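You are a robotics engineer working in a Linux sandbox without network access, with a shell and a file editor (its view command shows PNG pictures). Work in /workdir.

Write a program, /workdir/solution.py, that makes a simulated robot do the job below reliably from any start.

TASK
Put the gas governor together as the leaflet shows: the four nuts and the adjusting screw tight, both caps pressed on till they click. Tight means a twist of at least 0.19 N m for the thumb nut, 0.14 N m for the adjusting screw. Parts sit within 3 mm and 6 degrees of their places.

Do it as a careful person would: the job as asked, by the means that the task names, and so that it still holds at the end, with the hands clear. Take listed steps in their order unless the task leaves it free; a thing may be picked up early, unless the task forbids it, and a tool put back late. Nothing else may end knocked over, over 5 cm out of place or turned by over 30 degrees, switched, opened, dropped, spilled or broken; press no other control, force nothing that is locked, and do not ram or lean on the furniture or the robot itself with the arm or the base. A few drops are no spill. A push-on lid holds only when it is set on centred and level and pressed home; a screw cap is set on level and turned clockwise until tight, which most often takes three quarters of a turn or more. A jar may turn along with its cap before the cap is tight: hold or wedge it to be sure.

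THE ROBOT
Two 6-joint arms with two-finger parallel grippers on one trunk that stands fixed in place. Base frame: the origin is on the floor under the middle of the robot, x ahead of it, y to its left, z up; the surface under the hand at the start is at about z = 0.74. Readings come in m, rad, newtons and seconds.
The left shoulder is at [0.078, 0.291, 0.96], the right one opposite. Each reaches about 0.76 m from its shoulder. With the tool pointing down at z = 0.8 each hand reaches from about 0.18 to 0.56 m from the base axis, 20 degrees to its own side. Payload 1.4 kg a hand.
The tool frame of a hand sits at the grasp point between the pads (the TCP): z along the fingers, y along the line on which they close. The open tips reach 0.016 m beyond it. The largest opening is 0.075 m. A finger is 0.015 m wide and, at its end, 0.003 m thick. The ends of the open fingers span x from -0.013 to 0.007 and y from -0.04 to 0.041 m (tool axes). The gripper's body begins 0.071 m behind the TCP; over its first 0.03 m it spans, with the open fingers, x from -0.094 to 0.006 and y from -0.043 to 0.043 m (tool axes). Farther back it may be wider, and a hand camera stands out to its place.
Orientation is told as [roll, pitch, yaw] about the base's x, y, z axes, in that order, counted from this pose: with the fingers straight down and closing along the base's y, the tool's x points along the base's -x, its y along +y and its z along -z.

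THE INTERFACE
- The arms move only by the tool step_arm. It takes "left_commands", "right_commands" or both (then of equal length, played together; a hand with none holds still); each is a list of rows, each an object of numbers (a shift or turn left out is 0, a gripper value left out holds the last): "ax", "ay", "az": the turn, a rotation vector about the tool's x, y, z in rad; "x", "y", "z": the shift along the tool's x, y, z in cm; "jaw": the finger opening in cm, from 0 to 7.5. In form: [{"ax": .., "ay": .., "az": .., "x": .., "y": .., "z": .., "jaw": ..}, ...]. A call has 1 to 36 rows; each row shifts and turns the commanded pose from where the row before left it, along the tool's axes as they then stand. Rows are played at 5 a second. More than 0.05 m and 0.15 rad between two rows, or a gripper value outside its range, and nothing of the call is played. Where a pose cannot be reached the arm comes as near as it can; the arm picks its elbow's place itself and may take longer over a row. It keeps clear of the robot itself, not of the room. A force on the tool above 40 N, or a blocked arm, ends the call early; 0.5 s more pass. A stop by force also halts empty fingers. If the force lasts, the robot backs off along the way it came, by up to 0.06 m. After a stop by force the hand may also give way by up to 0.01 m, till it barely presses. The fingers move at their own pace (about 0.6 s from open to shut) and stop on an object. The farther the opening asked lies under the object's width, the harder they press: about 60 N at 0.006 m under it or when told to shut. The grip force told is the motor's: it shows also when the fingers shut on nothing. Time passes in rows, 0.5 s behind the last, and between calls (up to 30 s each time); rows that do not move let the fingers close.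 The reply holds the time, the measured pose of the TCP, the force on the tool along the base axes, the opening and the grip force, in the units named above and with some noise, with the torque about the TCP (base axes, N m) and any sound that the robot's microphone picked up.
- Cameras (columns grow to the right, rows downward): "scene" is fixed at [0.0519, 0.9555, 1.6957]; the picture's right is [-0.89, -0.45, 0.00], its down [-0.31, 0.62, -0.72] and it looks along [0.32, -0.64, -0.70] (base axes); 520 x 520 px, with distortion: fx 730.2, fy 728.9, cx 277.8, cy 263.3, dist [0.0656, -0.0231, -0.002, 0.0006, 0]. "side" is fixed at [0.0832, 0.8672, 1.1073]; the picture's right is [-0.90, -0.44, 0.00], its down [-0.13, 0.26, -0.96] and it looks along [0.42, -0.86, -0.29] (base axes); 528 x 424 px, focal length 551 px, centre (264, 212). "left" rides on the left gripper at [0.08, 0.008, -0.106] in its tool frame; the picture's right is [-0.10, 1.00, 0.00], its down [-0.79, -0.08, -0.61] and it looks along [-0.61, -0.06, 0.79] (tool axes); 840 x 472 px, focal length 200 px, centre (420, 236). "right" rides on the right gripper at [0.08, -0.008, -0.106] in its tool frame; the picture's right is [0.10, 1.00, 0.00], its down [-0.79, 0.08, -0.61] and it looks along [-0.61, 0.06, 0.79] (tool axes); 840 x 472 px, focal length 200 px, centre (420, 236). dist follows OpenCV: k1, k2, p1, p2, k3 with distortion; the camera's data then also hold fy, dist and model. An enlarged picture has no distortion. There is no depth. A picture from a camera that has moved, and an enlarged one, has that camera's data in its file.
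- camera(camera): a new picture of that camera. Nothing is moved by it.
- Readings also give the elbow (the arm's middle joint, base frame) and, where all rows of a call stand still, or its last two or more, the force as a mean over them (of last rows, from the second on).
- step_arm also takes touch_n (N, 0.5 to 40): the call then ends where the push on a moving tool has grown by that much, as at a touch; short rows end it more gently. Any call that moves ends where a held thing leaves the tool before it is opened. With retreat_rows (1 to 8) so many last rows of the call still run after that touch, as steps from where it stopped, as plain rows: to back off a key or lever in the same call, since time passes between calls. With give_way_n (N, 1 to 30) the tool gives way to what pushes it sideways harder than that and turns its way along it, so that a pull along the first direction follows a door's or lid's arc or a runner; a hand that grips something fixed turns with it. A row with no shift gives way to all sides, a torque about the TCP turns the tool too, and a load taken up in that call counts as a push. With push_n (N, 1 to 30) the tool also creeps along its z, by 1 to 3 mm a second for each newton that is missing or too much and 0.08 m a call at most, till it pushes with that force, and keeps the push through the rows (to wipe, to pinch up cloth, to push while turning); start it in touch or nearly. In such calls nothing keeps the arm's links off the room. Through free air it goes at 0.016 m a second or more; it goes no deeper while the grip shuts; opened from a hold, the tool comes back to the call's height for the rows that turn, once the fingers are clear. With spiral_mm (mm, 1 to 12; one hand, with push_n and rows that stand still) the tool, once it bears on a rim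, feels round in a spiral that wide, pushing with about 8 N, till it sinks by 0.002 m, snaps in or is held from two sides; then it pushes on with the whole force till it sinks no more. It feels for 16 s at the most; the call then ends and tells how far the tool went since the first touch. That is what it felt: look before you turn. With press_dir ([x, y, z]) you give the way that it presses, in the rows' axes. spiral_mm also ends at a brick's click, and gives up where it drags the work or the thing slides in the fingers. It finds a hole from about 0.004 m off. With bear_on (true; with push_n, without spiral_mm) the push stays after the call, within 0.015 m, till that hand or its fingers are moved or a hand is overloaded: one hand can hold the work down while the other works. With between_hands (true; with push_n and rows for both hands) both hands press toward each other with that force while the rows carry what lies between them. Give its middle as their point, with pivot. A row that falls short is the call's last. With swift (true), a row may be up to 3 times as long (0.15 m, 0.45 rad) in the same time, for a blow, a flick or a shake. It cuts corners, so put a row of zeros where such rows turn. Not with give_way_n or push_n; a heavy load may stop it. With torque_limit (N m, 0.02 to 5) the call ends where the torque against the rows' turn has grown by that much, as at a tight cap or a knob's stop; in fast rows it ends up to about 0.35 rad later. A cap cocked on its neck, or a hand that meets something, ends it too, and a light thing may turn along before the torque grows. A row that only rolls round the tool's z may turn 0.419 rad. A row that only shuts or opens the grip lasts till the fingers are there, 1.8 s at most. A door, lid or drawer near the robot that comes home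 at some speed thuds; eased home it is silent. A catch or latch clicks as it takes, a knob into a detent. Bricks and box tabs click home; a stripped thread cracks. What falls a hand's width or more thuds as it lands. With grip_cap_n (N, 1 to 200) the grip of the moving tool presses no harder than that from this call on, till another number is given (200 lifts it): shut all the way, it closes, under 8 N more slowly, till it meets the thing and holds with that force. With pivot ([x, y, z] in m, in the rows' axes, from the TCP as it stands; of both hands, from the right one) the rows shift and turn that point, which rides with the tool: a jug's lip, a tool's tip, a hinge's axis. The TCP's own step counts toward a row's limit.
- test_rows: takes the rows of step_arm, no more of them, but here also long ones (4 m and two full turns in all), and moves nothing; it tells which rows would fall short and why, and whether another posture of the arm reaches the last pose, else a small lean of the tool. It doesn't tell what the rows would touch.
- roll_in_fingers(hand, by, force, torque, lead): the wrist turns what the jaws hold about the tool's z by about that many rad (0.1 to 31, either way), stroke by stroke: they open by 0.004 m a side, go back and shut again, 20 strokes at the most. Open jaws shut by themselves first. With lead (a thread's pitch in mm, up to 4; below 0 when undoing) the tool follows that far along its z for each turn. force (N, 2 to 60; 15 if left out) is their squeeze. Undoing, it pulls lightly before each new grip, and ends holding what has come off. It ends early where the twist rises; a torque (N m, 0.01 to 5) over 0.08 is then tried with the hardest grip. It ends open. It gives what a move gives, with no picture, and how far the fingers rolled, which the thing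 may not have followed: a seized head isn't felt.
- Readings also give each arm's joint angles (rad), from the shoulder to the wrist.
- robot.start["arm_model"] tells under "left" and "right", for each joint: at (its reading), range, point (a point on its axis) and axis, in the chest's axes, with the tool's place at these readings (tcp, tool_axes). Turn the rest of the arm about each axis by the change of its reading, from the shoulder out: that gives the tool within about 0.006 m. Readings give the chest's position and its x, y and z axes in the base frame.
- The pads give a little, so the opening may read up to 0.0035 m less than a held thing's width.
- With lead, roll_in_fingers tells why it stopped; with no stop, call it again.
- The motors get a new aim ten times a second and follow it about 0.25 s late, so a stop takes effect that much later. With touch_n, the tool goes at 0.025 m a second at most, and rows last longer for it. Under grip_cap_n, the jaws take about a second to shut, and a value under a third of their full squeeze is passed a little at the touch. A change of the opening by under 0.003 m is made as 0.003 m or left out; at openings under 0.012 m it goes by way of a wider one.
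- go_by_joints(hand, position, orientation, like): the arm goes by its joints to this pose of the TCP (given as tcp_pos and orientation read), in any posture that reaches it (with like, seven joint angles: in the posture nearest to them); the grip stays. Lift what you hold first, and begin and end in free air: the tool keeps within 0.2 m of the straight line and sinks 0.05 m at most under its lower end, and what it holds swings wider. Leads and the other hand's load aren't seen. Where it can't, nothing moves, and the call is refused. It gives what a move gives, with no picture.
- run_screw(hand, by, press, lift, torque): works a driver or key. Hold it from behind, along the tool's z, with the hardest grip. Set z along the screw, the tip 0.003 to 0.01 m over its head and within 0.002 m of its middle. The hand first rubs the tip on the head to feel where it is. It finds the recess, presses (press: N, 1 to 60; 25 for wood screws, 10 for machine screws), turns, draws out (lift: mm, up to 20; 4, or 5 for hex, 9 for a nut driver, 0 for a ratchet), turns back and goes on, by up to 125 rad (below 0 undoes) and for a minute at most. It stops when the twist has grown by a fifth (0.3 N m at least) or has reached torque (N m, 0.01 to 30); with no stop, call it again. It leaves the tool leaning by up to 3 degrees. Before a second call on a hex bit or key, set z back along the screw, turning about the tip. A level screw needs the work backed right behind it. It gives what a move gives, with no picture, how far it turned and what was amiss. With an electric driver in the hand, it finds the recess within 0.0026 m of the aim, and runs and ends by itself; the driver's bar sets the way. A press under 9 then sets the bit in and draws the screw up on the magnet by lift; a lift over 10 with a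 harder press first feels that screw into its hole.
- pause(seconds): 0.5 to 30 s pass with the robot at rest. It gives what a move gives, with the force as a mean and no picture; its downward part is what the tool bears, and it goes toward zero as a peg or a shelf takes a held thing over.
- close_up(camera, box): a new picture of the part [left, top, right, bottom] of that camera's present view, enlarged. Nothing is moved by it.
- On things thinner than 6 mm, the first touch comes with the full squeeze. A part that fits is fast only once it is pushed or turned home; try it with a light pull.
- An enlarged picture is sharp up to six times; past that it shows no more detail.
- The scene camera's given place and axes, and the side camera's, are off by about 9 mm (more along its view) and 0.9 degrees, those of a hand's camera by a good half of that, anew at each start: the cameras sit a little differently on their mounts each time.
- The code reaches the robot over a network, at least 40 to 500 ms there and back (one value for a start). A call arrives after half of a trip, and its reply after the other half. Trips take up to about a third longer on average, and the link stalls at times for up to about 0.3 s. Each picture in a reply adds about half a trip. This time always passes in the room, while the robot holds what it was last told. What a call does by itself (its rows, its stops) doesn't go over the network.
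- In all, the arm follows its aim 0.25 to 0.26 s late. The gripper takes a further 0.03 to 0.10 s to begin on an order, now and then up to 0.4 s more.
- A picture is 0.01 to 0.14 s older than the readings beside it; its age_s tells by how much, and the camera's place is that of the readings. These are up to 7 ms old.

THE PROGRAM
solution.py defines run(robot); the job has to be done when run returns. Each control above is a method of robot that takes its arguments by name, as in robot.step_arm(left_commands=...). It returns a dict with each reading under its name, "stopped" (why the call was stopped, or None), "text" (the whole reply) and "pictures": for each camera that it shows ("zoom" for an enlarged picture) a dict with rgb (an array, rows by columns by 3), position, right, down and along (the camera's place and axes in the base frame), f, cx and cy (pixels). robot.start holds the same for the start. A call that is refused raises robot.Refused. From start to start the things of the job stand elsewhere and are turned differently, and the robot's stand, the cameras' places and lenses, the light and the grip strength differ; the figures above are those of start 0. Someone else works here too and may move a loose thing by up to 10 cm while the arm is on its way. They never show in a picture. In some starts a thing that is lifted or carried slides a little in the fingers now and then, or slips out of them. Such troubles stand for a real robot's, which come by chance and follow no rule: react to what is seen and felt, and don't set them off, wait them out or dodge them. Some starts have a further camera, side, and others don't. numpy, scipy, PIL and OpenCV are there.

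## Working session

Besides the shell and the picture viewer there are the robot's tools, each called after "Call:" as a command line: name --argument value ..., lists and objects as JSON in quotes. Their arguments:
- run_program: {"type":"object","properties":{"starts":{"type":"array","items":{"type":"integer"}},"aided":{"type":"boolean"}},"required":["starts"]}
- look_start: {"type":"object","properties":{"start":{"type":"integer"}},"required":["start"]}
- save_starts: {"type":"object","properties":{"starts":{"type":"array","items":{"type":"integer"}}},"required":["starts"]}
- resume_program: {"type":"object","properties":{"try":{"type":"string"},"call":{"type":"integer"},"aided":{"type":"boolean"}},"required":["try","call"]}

Start 0 reads:
time_s: 0.0
left_tcp_pos: [0.2935, 0.1601, 1.026]
left_orientation: [0.002, -0.002, -0.005]
left_wrist_force: [0.2, -0.7, -0.2]
left_moment: [0.01, 0.01, -0.01]
left_opening: 0.075
left_grasp_force: 0.0
left_joint angles: [0.469, 0.162, 0.0, 1.466, 1.513, 1.573, 0.464]
left_elbow: [0.1159, 0.272, 1.2211]
right_tcp_pos: [0.2974, -0.1516, 0.9719]
right_orientation: [0.003, 0.0, 0.001]
right_wrist_force: [0.2, -0.3, -1.0]
right_moment: [0.0, 0.02, -0.02]
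right_opening: 0.075
right_grasp_force: 0.1
right_joint angles: [0.483, 0.175, 0.0, 1.667, 1.299, 1.567, 0.483]
right_elbow: [0.1178, -0.2691, 1.2201]
chest position: [0.0001, 0.0001, 0.9599]
chest axes: [[1.0, -0.0004, 0.0], [0.0004, 1.0, 0.0], [0.0, 0.0, 1.0]]
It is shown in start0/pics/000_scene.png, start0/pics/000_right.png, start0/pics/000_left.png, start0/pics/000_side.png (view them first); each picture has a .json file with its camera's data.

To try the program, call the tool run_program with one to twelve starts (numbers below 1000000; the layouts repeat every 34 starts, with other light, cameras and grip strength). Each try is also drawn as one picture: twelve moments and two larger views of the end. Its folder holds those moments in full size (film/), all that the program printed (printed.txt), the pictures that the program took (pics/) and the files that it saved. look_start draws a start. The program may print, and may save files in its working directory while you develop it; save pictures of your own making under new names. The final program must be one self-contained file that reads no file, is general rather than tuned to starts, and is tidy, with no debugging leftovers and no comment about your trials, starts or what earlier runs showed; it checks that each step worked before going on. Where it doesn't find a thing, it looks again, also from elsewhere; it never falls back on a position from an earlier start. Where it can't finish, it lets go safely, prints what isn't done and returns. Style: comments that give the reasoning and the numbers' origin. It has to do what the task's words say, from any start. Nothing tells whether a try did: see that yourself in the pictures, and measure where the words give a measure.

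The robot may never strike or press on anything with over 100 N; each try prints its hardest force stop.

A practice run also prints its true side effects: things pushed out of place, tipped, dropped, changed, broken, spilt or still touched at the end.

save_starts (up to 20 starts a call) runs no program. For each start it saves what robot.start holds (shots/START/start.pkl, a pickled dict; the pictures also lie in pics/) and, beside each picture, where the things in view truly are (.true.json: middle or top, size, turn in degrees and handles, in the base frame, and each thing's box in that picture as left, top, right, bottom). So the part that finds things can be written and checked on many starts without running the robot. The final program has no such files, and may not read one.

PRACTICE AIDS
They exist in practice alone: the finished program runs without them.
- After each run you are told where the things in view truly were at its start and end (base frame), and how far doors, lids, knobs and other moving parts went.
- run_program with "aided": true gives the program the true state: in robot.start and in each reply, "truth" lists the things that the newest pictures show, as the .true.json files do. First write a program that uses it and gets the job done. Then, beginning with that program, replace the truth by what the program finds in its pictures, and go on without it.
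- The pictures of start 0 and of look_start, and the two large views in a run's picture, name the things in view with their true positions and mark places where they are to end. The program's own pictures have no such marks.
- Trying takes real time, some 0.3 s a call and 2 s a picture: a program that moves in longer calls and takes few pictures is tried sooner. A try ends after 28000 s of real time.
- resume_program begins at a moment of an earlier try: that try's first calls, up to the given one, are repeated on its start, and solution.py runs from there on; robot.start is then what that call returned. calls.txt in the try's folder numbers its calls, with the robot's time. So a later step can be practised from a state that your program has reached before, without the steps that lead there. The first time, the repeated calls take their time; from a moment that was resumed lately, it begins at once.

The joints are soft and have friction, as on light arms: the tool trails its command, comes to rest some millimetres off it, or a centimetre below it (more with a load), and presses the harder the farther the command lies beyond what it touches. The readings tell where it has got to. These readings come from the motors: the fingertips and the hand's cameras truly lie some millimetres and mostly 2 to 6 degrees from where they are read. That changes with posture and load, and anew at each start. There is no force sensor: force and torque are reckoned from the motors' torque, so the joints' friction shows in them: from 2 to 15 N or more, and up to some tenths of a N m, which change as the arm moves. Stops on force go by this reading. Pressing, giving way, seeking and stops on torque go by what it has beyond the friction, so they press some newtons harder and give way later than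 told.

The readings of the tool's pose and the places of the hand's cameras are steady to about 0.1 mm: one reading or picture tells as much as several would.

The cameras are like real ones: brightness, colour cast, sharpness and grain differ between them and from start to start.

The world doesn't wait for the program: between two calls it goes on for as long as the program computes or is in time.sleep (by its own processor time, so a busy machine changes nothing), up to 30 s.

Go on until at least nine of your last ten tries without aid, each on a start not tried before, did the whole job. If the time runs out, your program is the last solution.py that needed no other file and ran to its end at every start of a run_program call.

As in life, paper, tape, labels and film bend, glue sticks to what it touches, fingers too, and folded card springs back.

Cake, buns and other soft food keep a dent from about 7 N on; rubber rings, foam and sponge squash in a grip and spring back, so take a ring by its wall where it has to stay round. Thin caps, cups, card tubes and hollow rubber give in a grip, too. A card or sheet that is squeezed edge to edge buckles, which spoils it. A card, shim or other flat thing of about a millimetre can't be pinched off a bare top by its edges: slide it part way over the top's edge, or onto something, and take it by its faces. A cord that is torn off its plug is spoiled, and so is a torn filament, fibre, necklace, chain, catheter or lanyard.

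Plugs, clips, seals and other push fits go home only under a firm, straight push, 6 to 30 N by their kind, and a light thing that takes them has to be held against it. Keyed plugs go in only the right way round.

```bash
cd /workdir; ls -laR . | head -50; nproc; free -g; python3 -c "import numpy, scipy, cv2, PIL; print(numpy.__version__, scipy.__version__, cv2.__version__, PIL.__version__)"; for f in start0/pics/*.json; do echo $f; cat $f; echo; done
```

```text
.:
total 16
drwxr-xr-x  4 agent agent 4096 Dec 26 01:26 .
drwxr-xr-x 22 root  root  4096 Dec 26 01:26 ..
drwxr-xr-x  2 agent agent 4096 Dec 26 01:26 pics
drwxr-xr-x  3 agent agent 4096 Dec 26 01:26 start0

./pics:
total 8
drwxr-xr-x 2 agent agent 4096 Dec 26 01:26 .
drwxr-xr-x 4 agent agent 4096 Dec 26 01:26 ..

./start0:
total 12
drwxr-xr-x 3 agent agent 4096 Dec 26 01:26 .
drwxr-xr-x 4 agent agent 4096 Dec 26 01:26 ..
drwxr-xr-x 2 agent agent 4096 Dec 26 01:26 pics

./start0/pics:
total 2036
drwxr-xr-x 2 agent agent   4096 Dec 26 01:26 .
drwxr-xr-x 3 agent agent   4096 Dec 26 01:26 ..
-rw-r--r-- 1 agent agent    194 Jan  1  1970 000_left.json
-rw-r--r-- 1 agent agent 575457 Jan  1  1970 000_left.png
-rw-r--r-- 1 agent agent    199 Jan  1  1970 000_right.json
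-rw-r--r-- 1 agent agent 639738 Jan  1  1970 000_right.png
-rw-r--r-- 1 agent agent    277 Jan  1  1970 000_scene.json
-rw-r--r-- 1 agent agent 429413 Jan  1  1970 000_scene.png
-rw-r--r-- 1 agent agent    194 Jan  1  1970 000_side.json
-rw-r--r-- 1 agent agent 406151 Jan  1  1970 000_side.png
2
               total        used        free      shared  buff/cache   available
Mem:               3           0           3           0           0           3
Swap:              0           0           0
2.3.5 1.16.1 4.12.0 12.3.0
start0/pics/000_left.json
{"position": [0.2133, 0.1672, 1.1323], "right": [0.103, 0.9947, 0.0023], "down": [0.7856, -0.0829, 0.6131], "along": [0.61, -0.0613, -0.79], "f": 200.3, "cx": 420.0, "cy": 236.0, "age_s": 0.107}
start0/pics/000_right.json
{"position": [0.2176, -0.1602, 1.0793], "right": [-0.0974, 0.9952, 0.0035], "down": [0.7872, 0.0748, 0.6122], "along": [0.6091, 0.0624, -0.7907], "f": 200.3, "cx": 420.0, "cy": 236.0, "age_s": 0.094}
start0/pics/000_scene.json
{"position": [0.0519, 0.9555, 1.6957], "right": [-0.8939, -0.4483, 0.0], "down": [-0.3127, 0.6234, -0.7167], "along": [0.3213, -0.6406, -0.6974], "f": 730.2, "cx": 277.8, "cy": 263.3, "fy": 728.9, "dist": [0.0656, -0.0231, -0.002, 0.0006, 0], "model": "radial", "age_s": 0.102}
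start0/pics/000_side.json
{"position": [0.0832, 0.8672, 1.1073], "right": [-0.8965, -0.4431, 0.0], "down": [-0.13, 0.263, -0.956], "along": [0.4236, -0.857, -0.2934], "f": 551.3, "cx": 264.0, "cy": 212.0, "age_s": 0.102}
```

View /workdir/start0/pics/000_scene.png

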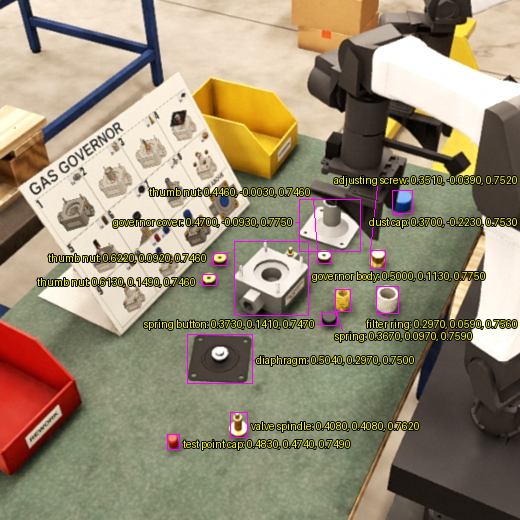

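View /workdir/start0/pics/000_right.png

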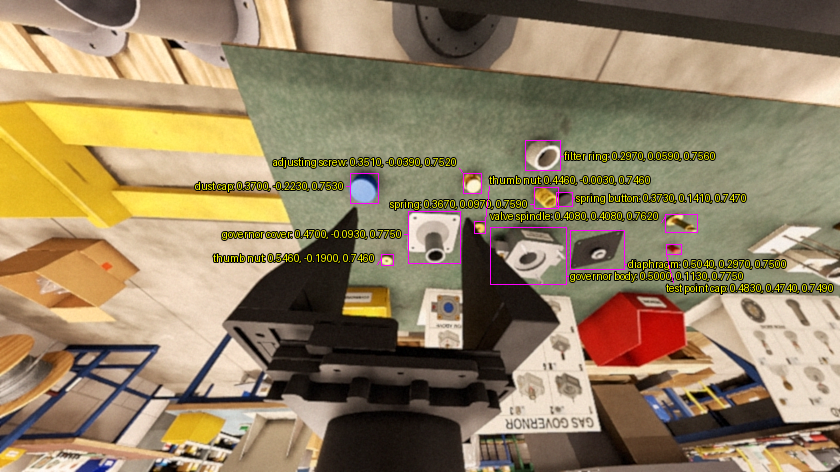

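View /workdir/start0/pics/000_left.png

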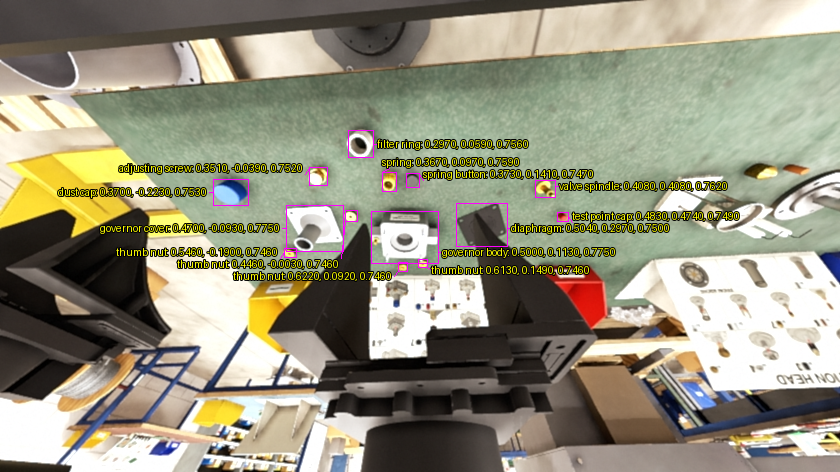

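View /workdir/start0/pics/000_side.png

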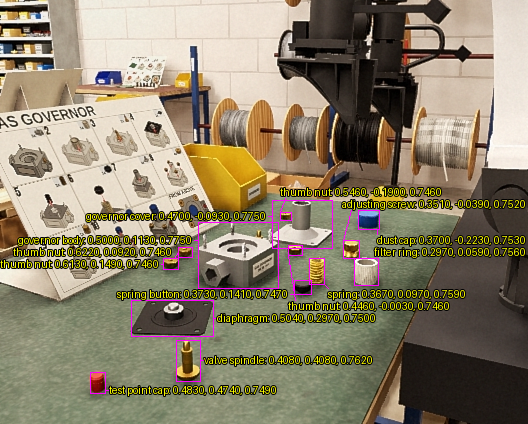

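Call:
save_starts --starts '[0,1,2,3,4,5,6,7,8,9,10,11,12,13,14,15,16,17,18,19]'

```text
shots/0: start.pkl, pics/000_scene.true.json, pics/000_right.true.json, pics/000_left.true.json, pics/000_side.true.json
shots/1: start.pkl, pics/000_scene.true.json, pics/000_right.true.json, pics/000_left.true.json, pics/000_side.true.json
shots/2: start.pkl, pics/000_scene.true.json, pics/000_right.true.json, pics/000_left.true.json, pics/000_side.true.json
shots/3: start.pkl, pics/000_scene.true.json, pics/000_right.true.json, pics/000_left.true.json, pics/000_side.true.json
shots/4: start.pkl, pics/000_scene.true.json, pics/000_right.true.json, pics/000_left.true.json, pics/000_side.true.json
shots/5: start.pkl, pics/000_scene.true.json, pics/000_right.true.json, pics/000_left.true.json, pics/000_side.true.json
shots/6: start.pkl, pics/000_scene.true.json, pics/000_right.true.json, pics/000_left.true.json, pics/000_side.true.json
shots/7: start.pkl, pics/000_scene.true.json, pics/000_right.true.json, pics/000_left.true.json, pics/000_side.true.json
shots/8: start.pkl, pics/000_scene.true.json, pics/000_right.true.json, pics/000_left.true.json, pics/000_side.true.json
shots/9: start.pkl, pics/000_scene.true.json, pics/000_right.true.json, pics/000_left.true.json, pics/000_side.true.json
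shots/10: start.pkl, pics/000_scene.true.json, pics/000_right.true.json, pics/000_left.true.json, pics/000_side.true.json
shots/11: start.pkl, pics/000_scene.true.json, pics/000_right.true.json, pics/000_left.true.json, pics/000_side.true.json
shots/12: start.pkl, pics/000_scene.true.json, pics/000_right.true.json, pics/000_left.true.json, pics/000_side.true.json
shots/13: start.pkl, pics/000_scene.true.json, pics/000_right.true.json, pics/000_left.true.json, pics/000_side.true.json
shots/14: start.pkl, pics/000_scene.true.json, pics/000_right.true.json, pics/000_left.true.json, pics/000_side.true.json
shots/15: start.pkl, pics/000_scene.true.json, pics/000_right.true.json, pics/000_left.true.json, pics/000_side.true.json
shots/16: start.pkl, pics/000_scene.true.json, pics/000_right.true.json, pics/000_left.true.json, pics/000_side.true.json
shots/17: start.pkl, pics/000_scene.true.json, pics/000_right.true.json, pics/000_left.true.json, pics/000_side.true.json
shots/18: start.pkl, pics/000_scene.true.json, pics/000_right.true.json, pics/000_left.true.json, pics/000_side.true.json
shots/19: start.pkl, pics/000_scene.true.json, pics/000_right.true.json, pics/000_left.true.json, pics/000_side.true.json
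```

```bash
cd /workdir; cat > solution.py <<'E'
import numpy as np, pickle
from PIL import Image
def run(robot):
    s=robot.start
    print({k:(v if k not in('pictures',) else list(v)) for k,v in s.items()})
    print(dir(robot))
    r=robot.close_up(camera='scene',box=[10,60,270,320])
    print(r['text'], list(r['pictures']))
    r=robot.close_up(camera='scene',box=[20,150,130,260])
    r=robot.close_up(camera='scene',box=[100,70,210,180])
    r=robot.close_up(camera='scene',box=[225,230,325,330])
    r=robot.close_up(camera='side',box=[0,90,230,300])
    r=robot.close_up(camera='side',box=[190,200,300,300])
    r=robot.close_up(camera='left',box=[350,260,500,380])
    r=robot.close_up(camera='left',box=[350,190,460,280])
    print(r['text'])
E
```

```text
(no output)
```

Call:
run_program --starts '[0]' --aided true

```text
start 0: the program ran to its end; ended at 2 s after 8 calls; force stops 0; side effects: none; picture: runs/002_start0/film.png
truly, at the start (base frame, m): governor body middle [0.5, 0.113, 0.775], turned -97.0 degrees; filter ring middle [0.297, 0.059, 0.756], turned 43.0 degrees; valve spindle middle [0.408, 0.408, 0.762], turned 124.0 degrees; diaphragm middle [0.504, 0.297, 0.75], turned 113.0 degrees; spring middle [0.367, 0.097, 0.759], turned -91.0 degrees; spring button middle [0.373, 0.141, 0.747], turned -89.0 degrees; governor cover middle [0.47, -0.093, 0.775], turned -90.0 degrees; thumb nut middle [0.613, 0.149, 0.746], turned 26.0 degrees; thumb nut middle [0.446, -0.003, 0.746], turned 119.0 degrees; thumb nut middle [0.546, -0.19, 0.746], turned 40.0 degrees; thumb nut middle [0.622, 0.092, 0.746], turned 66.0 degrees; adjusting screw middle [0.351, -0.039, 0.752], turned 51.0 degrees; dust cap middle [0.37, -0.223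, 0.753], turned -128.0 degrees; test point cap middle [0.483, 0.474, 0.749], turned 118.0 degrees
truly, at the end (base frame, m): governor body middle [0.5, 0.113, 0.775], turned -97.0 degrees; filter ring middle [0.297, 0.059, 0.756], turned 43.0 degrees; valve spindle middle [0.408, 0.408, 0.762], turned 124.0 degrees; diaphragm middle [0.504, 0.297, 0.75], turned 113.0 degrees; spring middle [0.367, 0.097, 0.759], turned -91.0 degrees; spring button middle [0.373, 0.141, 0.747], turned -89.0 degrees; governor cover middle [0.47, -0.093, 0.775], turned -90.0 degrees; thumb nut middle [0.613, 0.149, 0.746], turned 26.0 degrees; thumb nut middle [0.446, -0.003, 0.746], turned 119.0 degrees; thumb nut middle [0.546, -0.19, 0.746], turned 40.0 degrees; thumb nut middle [0.622, 0.092, 0.746], turned 66.0 degrees; adjusting screw middle [0.351, -0.039, 0.752], turned 51.0 degrees; dust cap middle [0.37, -0.223, 0.753], turned -128.0 degrees; test point cap middle [0.483, 0.474, 0.749], turned 118.0 degrees
 [0.028, 0.028, 0.025], 'yaw': 51.0, 'tilt': 0, 'foot_top_z': [0.74, 0.765]}, {'name': 'dust cap', 'centre': [0.37, -0.223, 0.753], 'size': [0.043, 0.043, 0.027], 'yaw': -128.0, 'tilt': 0, 'foot_top_z': [0.74, 0.767]}, {'name': 'test point cap', 'centre': [0.483, 0.474, 0.749], 'size': [0.015, 0.015, 0.018], 'yaw': 118.0, 'tilt': 0, 'foot_top_z': [0.74, 0.758]}], 'pictures': ['scene', 'right', 'left', 'side'], 'arm_model': {'left': {'at': [0.46862, 0.16249, 0.0, 1.46625, 1.51268, 1.57341, 0.46443], 'range': [[-2.58309, 3.01942], [-1.53589, 2.05949], [0.0, 0.0], [0.03491, 3.05433], [-1.53589, 1.53589], [0.03491, 3.10669], [-2.05949, 2.05949]], 'point': [[0.06, 0.3, -0.0409], [0.0778, 0.2909, 0.0], [0.0778, 0.2909, 0.0], [0.1159, 0.2717, 0.2605], [0.3372, 0.1596, 0.3063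], [0.3725, 0.1418, 0.2323], [0.3373, 0.1597, 0.197]], 'axis': [[0.0, 0.0, -1.0], [0.4517, 0.8922, 0.0], [0.0, 0.0, 0.0], [0.4517, 0.8922, 0.0], [0.4517, 0.8922, 0.0], [0.8922, -0.4517, 0.0002], [-0.0013, -0.0022, 1.0]], 'slides': [False, False, False, False, False, False, False], 'tcp': [0.2935, 0.1602, 0.0659], 'tool_axes': [[-1.0, 0.0042, -0.0013], [0.0042, 1.0, 0.0022], [0.0013, 0.0022, -1.0]]}, 'right': {'at': [0.48415, 0.17523, 0.0, 1.66627, 1.29905, 1.56731, 0.48276], 'range': [[-2.58309, 3.01942], [-1.53589, 2.05949], [0.0, 0.0], [0.03491, 3.05433], [-1.53589, 1.53589], [0.03491, 3.10669], [-2.05949, 2.05949]], 'point': [[0.06, -0.3, -0.0409], [0.0777, -0.2907, 0.0], [0.0777, -0.2907, 0.0], [0.1184, -0.2692, 0.26], [0.3416, -0.1519, 0.2523], [0.3766, -0.1335, 0.1783], [0.3416, -0.1517, 0.143]], 'axis': [[0.0, 0.0, 1.0], [-0.4655, 0.885, 0.0], [0.0, 0.0, 0.0], [-0.4655, 0.885, 0.0], [-0.4655, 0.885, 0.0], [-0.885, -0.4655, -0.001], [-0.0007, 0.0036, -1.0]], 'slides': [False, False, False, False, False, False, False], 'tcp': [0.2975, -0.1513, 0.012], 'tool_axes': [[-1.0, -0.0014, 0.0007], [-0.0014, 1.0, 0.0036], [-0.0007, 0.0036, -1.0]]}}}
['Refused', '__class__', '__delattr__', '__dict__', '__dir__', '__doc__', '__eq__', '__firstlineno__', '__format__', '__ge__', '__getattr__', '__getattribute__', '__getstate__', '__gt__', '__hash__', '__init__', '__init_subclass__', '__le__', '__lt__', '__module__', '__ne__', '__new__', '__reduce__', '__reduce_ex__', '__repr__', '__setattr__', '__sizeof__', '__static_attributes__', '__str__', '__subclasshook__', '__weakref__', '_answer', '_n', 'start']
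2.01 times; it has an f, cx and cy of its own ['zoom']
5.24 times; it has an f, cx and cy of its own
```

```bash
cd /workdir; ls -R runs | head -60; cat runs/002_start0/printed.txt | head -c 5000; echo; cat runs/002_start0/calls.txt; cat shots/0/pics/000_scene.true.json; ls shots/*/pics | grep side.png | wc -l
```

```text
runs:
002_start0

runs/002_start0:
calls.txt
film
film.png
pics
printed.txt
solution.py

runs/002_start0/film:
00_0s.png
01_0s.png
02_0s.png
03_0s.png
04_0s.png
05_0s.png
06_2s.png
07_2s.png
08_2s.png
09_2s.png
10_2s.png
11_2s.png

runs/002_start0/pics:
000_left.json
000_left.png
000_right.json
000_right.png
000_scene.json
000_scene.png
000_side.json
000_side.png
001_zoom.json
001_zoom.png
002_zoom.json
002_zoom.png
003_zoom.json
003_zoom.png
004_zoom.json
004_zoom.png
005_zoom.json
005_zoom.png
006_zoom.json
006_zoom.png
007_zoom.json
007_zoom.png
008_zoom.json
008_zoom.png
{'stopped': None, 'text': 'time_s: 0.0\nleft_tcp_pos: [0.2935, 0.1601, 1.026]\nleft_orientation: [0.002, -0.002, -0.005]\nleft_wrist_force: [0.2, -0.7, -0.2]\nleft_moment: [0.01, 0.01, -0.01]\nleft_opening: 0.075\nleft_grasp_force: 0.0\nleft_joint angles: [0.469, 0.162, 0.0, 1.466, 1.513, 1.573, 0.464]\nleft_elbow: [0.1159, 0.272, 1.2211]\nright_tcp_pos: [0.2974, -0.1516, 0.9719]\nright_orientation: [0.003, 0.0, 0.001]\nright_wrist_force: [0.2, -0.3, -1.0]\nright_moment: [0.0, 0.02, -0.02]\nright_opening: 0.075\nright_grasp_force: 0.1\nright_joint angles: [0.483, 0.175, 0.0, 1.667, 1.299, 1.567, 0.483]\nright_elbow: [0.1178, -0.2691, 1.2201]\nchest position: [0.0001, 0.0001, 0.9599]\nchest axes: [[1.0, -0.0004, 0.0], [0.0004, 1.0, 0.0], [0.0, 0.0, 1.0]]', 'time_s': 0.0, 'left_tcp_pos': [0.2935, 0.1601, 1.026], 'left_orientation': [0.002, -0.002, -0.005], 'left_wrist_force': [0.2,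 -0.7, -0.2], 'left_moment': [0.01, 0.01, -0.01], 'left_opening': 0.075, 'left_grasp_force': 0.0, 'left_joint angles': [0.469, 0.162, 0.0, 1.466, 1.513, 1.573, 0.464], 'left_elbow': [0.1159, 0.272, 1.2211], 'right_tcp_pos': [0.2974, -0.1516, 0.9719], 'right_orientation': [0.003, 0.0, 0.001], 'right_wrist_force': [0.2, -0.3, -1.0], 'right_moment': [0.0, 0.02, -0.02], 'right_opening': 0.075, 'right_grasp_force': 0.1, 'right_joint angles': [0.483, 0.175, 0.0, 1.667, 1.299, 1.567, 0.483], 'right_elbow': [0.1178, -0.2691, 1.2201], 'chest position': [0.0001, 0.0001, 0.9599], 'chest axes': [[1.0, -0.0004, 0.0], [0.0004, 1.0, 0.0], [0.0, 0.0, 1.0]], 'truth': [{'name': 'governor body', 'centre': [0.5, 0.113, 0.775], 'size': [0.148, 0.1, 0.07], 'yaw': -97.0, 'tilt': 0, 'foot_top_z': [0.74, 0.81]}, {'name': 'filter ring', 'centre': [0.297, 0.059, 0.756], 'size': [0.036, 0.036, 0.033], 'yaw': 43.0, 'tilt': 0, 'foot_top_z': [0.74, 0.773]}, {'name': 'valve spindle', 'centre': [0.408, 0.408, 0.762], 'size': [0.027, 0.027, 0.044], 'yaw': 124.0, 'tilt': 0, 'foot_top_z': [0.74, 0.784]}, {'name': 'diaphragm', 'centre': [0.504, 0.297, 0.75], 'size': [0.099, 0.099, 0.02], 'yaw': 113.0, 'tilt': 0, 'foot_top_z': [0.74, 0.759]}, {'name': 'spring', 'centre': [0.367, 0.097, 0.759], 'size': [0.024, 0.024, 0.038], 'yaw': -91.0, 'tilt': 0, 'foot_top_z': [0.74, 0.778]}, {'name': 'spring button', 'centre': [0.373, 0.141, 0.747], 'size': [0.026, 0.026, 0.015], 'yaw': -89.0, 'tilt': 0, 'foot_top_z': [0.74, 0.755]}, {'name': 'governor cover', 'centre': [0.47, -0.093, 0.775], 'size': [0.1, 0.1, 0.071], 'yaw': -90.0, 'tilt': 0, 'foot_top_z': [0.74, 0.811]}, {'name': 'thumb nut', 'centre': [0.613, 0.149, 0.746], 'size': [0.024, 0.024, 0.013], 'yaw': 26.0, 'tilt': 0, 'foot_top_z': [0.74, 0.753]}, {'name': 'thumb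 nut', 'centre': [0.446, -0.003, 0.746], 'size': [0.024, 0.024, 0.013], 'yaw': 119.0, 'tilt': 0, 'foot_top_z': [0.74, 0.753]}, {'name': 'thumb nut', 'centre': [0.546, -0.19, 0.746], 'size': [0.024, 0.024, 0.013], 'yaw': 40.0, 'tilt': 0, 'foot_top_z': [0.74, 0.753]}, {'name': 'thumb nut', 'centre': [0.622, 0.092, 0.746], 'size': [0.024, 0.024, 0.013], 'yaw': 66.0, 'tilt': 0, 'foot_top_z': [0.74, 0.753]}, {'name': 'adjusting screw', 'centre': [0.351, -0.039, 0.752], 'size': [0.028, 0.028, 0.025], 'yaw': 51.0, 'tilt': 0, 'foot_top_z': [0.74, 0.765]}, {'name': 'dust cap', 'centre': [0.37, -0.223, 0.753], 'size': [0.043, 0.043, 0.027], 'yaw': -128.0, 'tilt': 0, 'foot_top_z': [0.74, 0.767]}, {'name': 'test point cap', 'centre': [0.483, 0.474, 0.749], 'size': [0.015, 0.015, 0.018], 'yaw': 118.0, 'tilt': 0, 'foot_top_z': [0.74, 0.758]}], 'pictures': ['scene', 'right', 'left', 'side'], 'arm_model': {'left': {'at': [0.46862, 0.16249, 0.0, 1.46625, 1.51268, 1.57341, 0.46443], 'range': [[-2.58309, 3.01942], [-1.53589, 2.05949], [0.0, 0.0], [0.03491, 3.05433], [-1.53589, 1.53589], [0.03491, 3.10669], [-2.05949, 2.05949]], 'point': [[0.06, 0.3, -0.0409], [0.0778, 0.2909, 0.0], [0.0778, 0.2909, 0.0], [0.1159, 0.2717, 0.2605], [0.3372, 0.1596, 0.3063], [0.3725, 0.1418, 0.2323], [0.3373, 0.1597, 0.197]], 'axis': [[0.0, 0.0, -1.0], [0.4517, 0.8922, 0.0], [0.0, 0.0, 0.0], [0.4517, 0.8922, 0.0], [0.4517, 0.8922, 0.0], [0.8922, -0.4517, 0.0002], [-0.0013, -0.0022, 1.0]], 'slides': [False, False, False, False, False, False, False], 'tcp': [0.2935, 0.1602, 0.0659], 'tool_axes': [[-1.0, 0.0042, -0.0013], [0.0042, 1.0, 0.0022], [0.0013, 0.0022, -1.0]]}, 'right': {'at': [0.48415, 0.17523, 0.0, 1.66627, 1.29905, 1.56731, 0.48276], 'range': [[-2.58309, 3.01942], [-1.53589, 2.05949], [0.0, 0.0], [0.03491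, 3.05433], [-1.53589, 1.53589], [0.03491, 3.10669], [-2.05949, 2.05949]], 'point': [[0.06, -0.3, -0.0409], [0.0777, -0.2907, 0.0], [0.0777, -0.2907, 0.0], [0.1184, -0.2692, 0.26], [0.3416, -0.1519, 0.2523], [0.3766, -0.1335, 0.1783], [0.3416, -0.1517, 0.143]], 'axis': [[0.0, 0.0, 1.0], [-0.4655, 0.885, 0.0], [0.0, 0.0, 0.0], [-0.4655, 0.885, 0.0], [-0.4655, 0.885, 0.0], [-0.885, -0.4655, -0.001], [-0.0007, 0.0036, -1.0]], 'slides': [False, False, False, False, False, False, False], 'tcp': [0
1 0.1 s close_up
2 0.4 s close_up
3 0.6 s close_up
4 0.9 s close_up
5 1.1 s close_up
6 1.4 s close_up
7 1.6 s close_up
8 1.9 s close_up
{"time_s": 0.0, "things": [{"name": "governor body", "centre": [0.5, 0.113, 0.775], "size": [0.148, 0.1, 0.07], "yaw": -97.0, "tilt": 0, "foot_top_z": [0.74, 0.81], "box": [234, 241, 308, 315]}, {"name": "filter ring", "centre": [0.297, 0.059, 0.756], "size": [0.036, 0.036, 0.033], "yaw": 43.0, "tilt": 0, "foot_top_z": [0.74, 0.773], "box": [376, 286, 398, 313]}, {"name": "valve spindle", "centre": [0.408, 0.408, 0.762], "size": [0.027, 0.027, 0.044], "yaw": 124.0, "tilt": 0, "foot_top_z": [0.74, 0.784], "box": [230, 412, 247, 437]}, {"name": "diaphragm", "centre": [0.504, 0.297, 0.75], "size": [0.099, 0.099, 0.02], "yaw": 113.0, "tilt": 0, "foot_top_z": [0.74, 0.759], "box": [187, 334, 252, 383]}, {"name": "spring", "centre": [0.367, 0.097, 0.759], "size": [0.024, 0.024, 0.038], "yaw": -91.0, "tilt": 0, "foot_top_z": [0.74, 0.778], "box": [335, 289, 350, 311]}, {"name": "spring button", "centre": [0.373, 0.141, 0.747], "size": [0.026, 0.026, 0.015], "yaw": -89.0, "tilt": 0, "foot_top_z": [0.74, 0.755], "box": [321, 312, 337, 325]}, {"name": "governor cover", "centre": [0.47, -0.093, 0.775], "size": [0.1, 0.1, 0.071], "yaw": -90.0, "tilt": 0, "foot_top_z":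 [0.74, 0.811], "box": [299, 199, 360, 251]}, {"name": "thumb nut", "centre": [0.613, 0.149, 0.746], "size": [0.024, 0.024, 0.013], "yaw": 26.0, "tilt": 0, "foot_top_z": [0.74, 0.753], "box": [202, 274, 216, 285]}, {"name": "thumb nut", "centre": [0.446, -0.003, 0.746], "size": [0.024, 0.024, 0.013], "yaw": 119.0, "tilt": 0, "foot_top_z": [0.74, 0.753], "box": [317, 251, 331, 263]}, {"name": "thumb nut", "centre": [0.546, -0.19, 0.746], "size": [0.024, 0.024, 0.013], "yaw": 40.0, "tilt": 0, "foot_top_z": [0.74, 0.753]}, {"name": "thumb nut", "centre": [0.622, 0.092, 0.746], "size": [0.024, 0.024, 0.013], "yaw": 66.0, "tilt": 0, "foot_top_z": [0.74, 0.753], "box": [213, 253, 227, 265]}, {"name": "adjusting screw", "centre": [0.351, -0.039, 0.752], "size": [0.028, 0.028, 0.025], "yaw": 51.0, "tilt": 0, "foot_top_z": [0.74, 0.765], "box": [370, 250, 385, 268]}, {"name": "dust cap", "centre": [0.37, -0.223, 0.753], "size": [0.043, 0.043, 0.027], "yaw": -128.0, "tilt": 0, "foot_top_z": [0.74, 0.767], "box": [392, 190, 412, 213]}, {"name": "test point cap", "centre": [0.483, 0.474, 0.749], "size": [0.015, 0.015, 0.018], "yaw": 118.0, "tilt": 0, "foot_top_z": [0.74, 0.758], "box": [167, 434, 179, 449]}]}20
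```

View /workdir/runs/002_start0/pics/001_zoom.png

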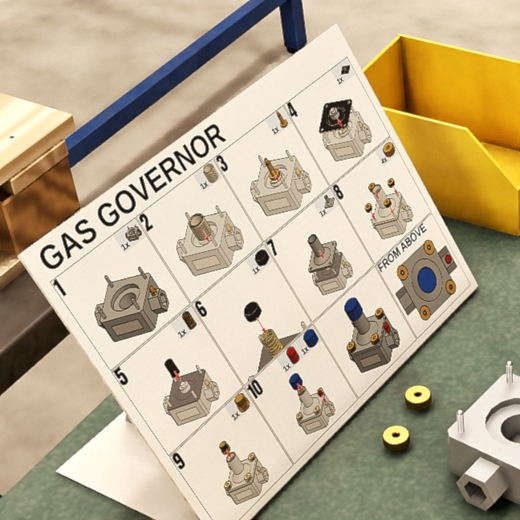

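View /workdir/runs/002_start0/pics/005_zoom.png

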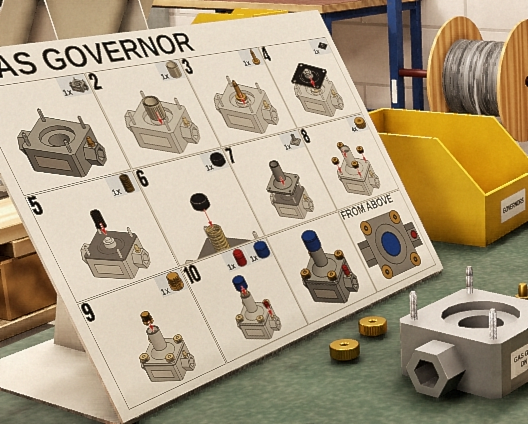

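View /workdir/runs/002_start0/pics/004_zoom.png

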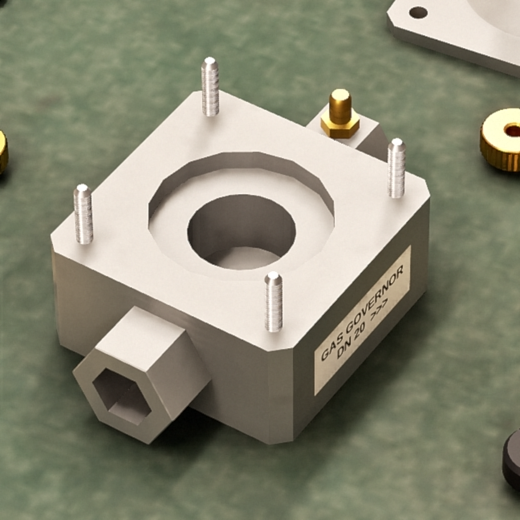

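View /workdir/runs/002_start0/pics/006_zoom.png

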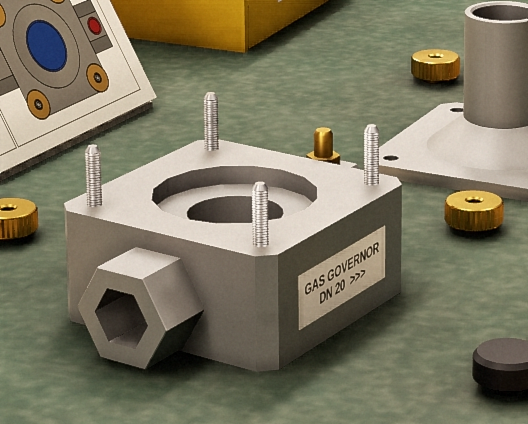

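View /workdir/runs/002_start0/pics/008_zoom.png

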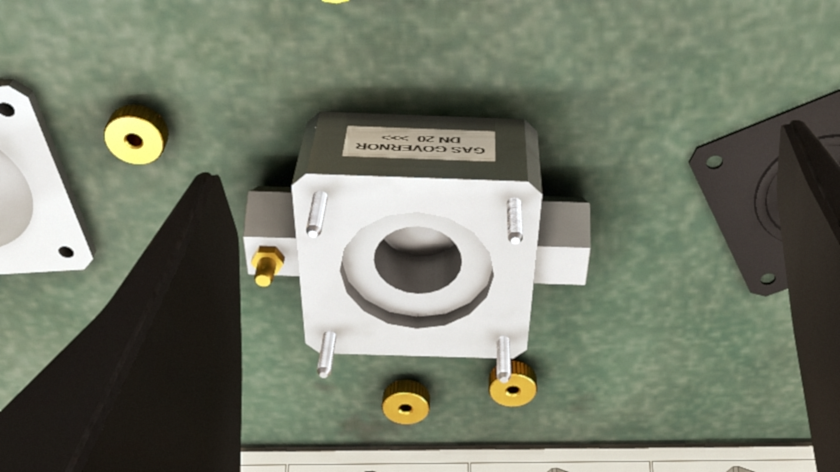

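```bash
cd /workdir; cat > solution.py <<'E'
import numpy as np, pickle
from PIL import Image
def run(robot):
    for c in range(4):
        for r in range(3):
            x=355+ c*33 ; y=280+r*0
    # leaflet panels from the side camera
    for (x,y) in [(30,158),(72,148),(108,144),(143,136),(52,205),(92,195),(132,188),(162,175),(75,245),(112,232),(146,222),(178,212)]:
        robot.close_up(camera='side',box=[max(0,x-40),y-32,max(0,x-40)+80,y+32])
    for t in robot.start['truth']:
        for cam in ['side','scene']:
            p=robot.start['pictures'][cam]
            d=np.array(t['centre'])-p['position']
            u=p['cx']+p['f']*(d@p['right'])/(d@p['along']); v=p['cy']+p['f']*(d@p['down'])/(d@p['along'])
            w=44 
            h=w*p['rgb'].shape[0]/p['rgb'].shape[1]
            robot.close_up(camera=cam,box=[int(u-w),int(v-h),int(u+w),int(v+h)])
E
```

```text
(no output)
```

Call:
run_program --starts '[0]' --aided true

```text
start 0: the program ran to its end; ended at 10 s after 40 calls; force stops 0; side effects: none; picture: runs/003_start0/film.png
truly, at the start (base frame, m): governor body middle [0.5, 0.113, 0.775], turned -97.0 degrees; filter ring middle [0.297, 0.059, 0.756], turned 43.0 degrees; valve spindle middle [0.408, 0.408, 0.762], turned 124.0 degrees; diaphragm middle [0.504, 0.297, 0.75], turned 113.0 degrees; spring middle [0.367, 0.097, 0.759], turned -91.0 degrees; spring button middle [0.373, 0.141, 0.747], turned -89.0 degrees; governor cover middle [0.47, -0.093, 0.775], turned -90.0 degrees; thumb nut middle [0.613, 0.149, 0.746], turned 26.0 degrees; thumb nut middle [0.446, -0.003, 0.746], turned 119.0 degrees; thumb nut middle [0.546, -0.19, 0.746], turned 40.0 degrees; thumb nut middle [0.622, 0.092, 0.746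], turned 66.0 degrees; adjusting screw middle [0.351, -0.039, 0.752], turned 51.0 degrees; dust cap middle [0.37, -0.223, 0.753], turned -128.0 degrees; test point cap middle [0.483, 0.474, 0.749], turned 118.0 degrees
truly, at the end (base frame, m): governor body middle [0.5, 0.113, 0.775], turned -97.0 degrees; filter ring middle [0.297, 0.059, 0.756], turned 43.0 degrees; valve spindle middle [0.408, 0.408, 0.762], turned 124.0 degrees; diaphragm middle [0.504, 0.297, 0.75], turned 113.0 degrees; spring middle [0.367, 0.097, 0.759], turned -91.0 degrees; spring button middle [0.373, 0.141, 0.747], turned -89.0 degrees; governor cover middle [0.47, -0.093, 0.775], turned -90.0 degrees; thumb nut middle [0.613, 0.149, 0.746], turned 26.0 degrees; thumb nut middle [0.446, -0.003, 0.746], turned 119.0 degrees; thumb nut middle [0.546, -0.19, 0.746], turned 40.0 degrees; thumb nut middle [0.622, 0.092, 0.746], turned 66.0 degrees; adjusting screw middle [0.351, -0.039, 0.752], turned 51.0 degrees; dust cap middle [0.37, -0.223, 0.753], turned -128.0 degrees; test point cap middle [0.483, 0.474, 0.749], turned 118.0 degrees
```

```bash
cd /workdir; mkdir -p tools view; cat > tools/mont.py <<'E'
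import sys
from PIL import Image, ImageDraw
def mont(files,out,cols=3,w=None,label=True):
    ims=[Image.open(f).convert('RGB') for f in files]
    if w: ims=[i.resize((w,int(i.height*w/i.width)),Image.LANCZOS) for i in ims]
    W=max(i.width for i in ims);H=max(i.height for i in ims)
    rows=(len(ims)+cols-1)//cols
    M=Image.new('RGB',(W*cols,H*rows))
    for k,i in enumerate(ims):
        if label: ImageDraw.Draw(i).text((3,3),'/'.join(files[k].split('/')[-3:]),fill=(255,255,0))
        M.paste(i,((k%cols)*W,(k//cols)*H))
    M.save(out)
if __name__=='__main__':
    mont(sys.argv[4:],sys.argv[1],int(sys.argv[2]),int(sys.argv[3]) or None)
E
P=runs/003_start0/pics
python3 tools/mont.py view/a.png 3 0 $P/00[1-6]_zoom.png
python3 tools/mont.py view/b.png 3 0 $P/00[7-9]_zoom.png $P/01[0-2]_zoom.png
python3 tools/mont.py view/c.png 4 400 $P/01[5-9]_zoom.png $P/02[0-6]_zoom.png
python3 tools/mont.py view/d.png 4 400 $P/02[7-8]_zoom.png $P/03[5-9]_zoom.png $P/040_zoom.png
```

```text
(no output)
```

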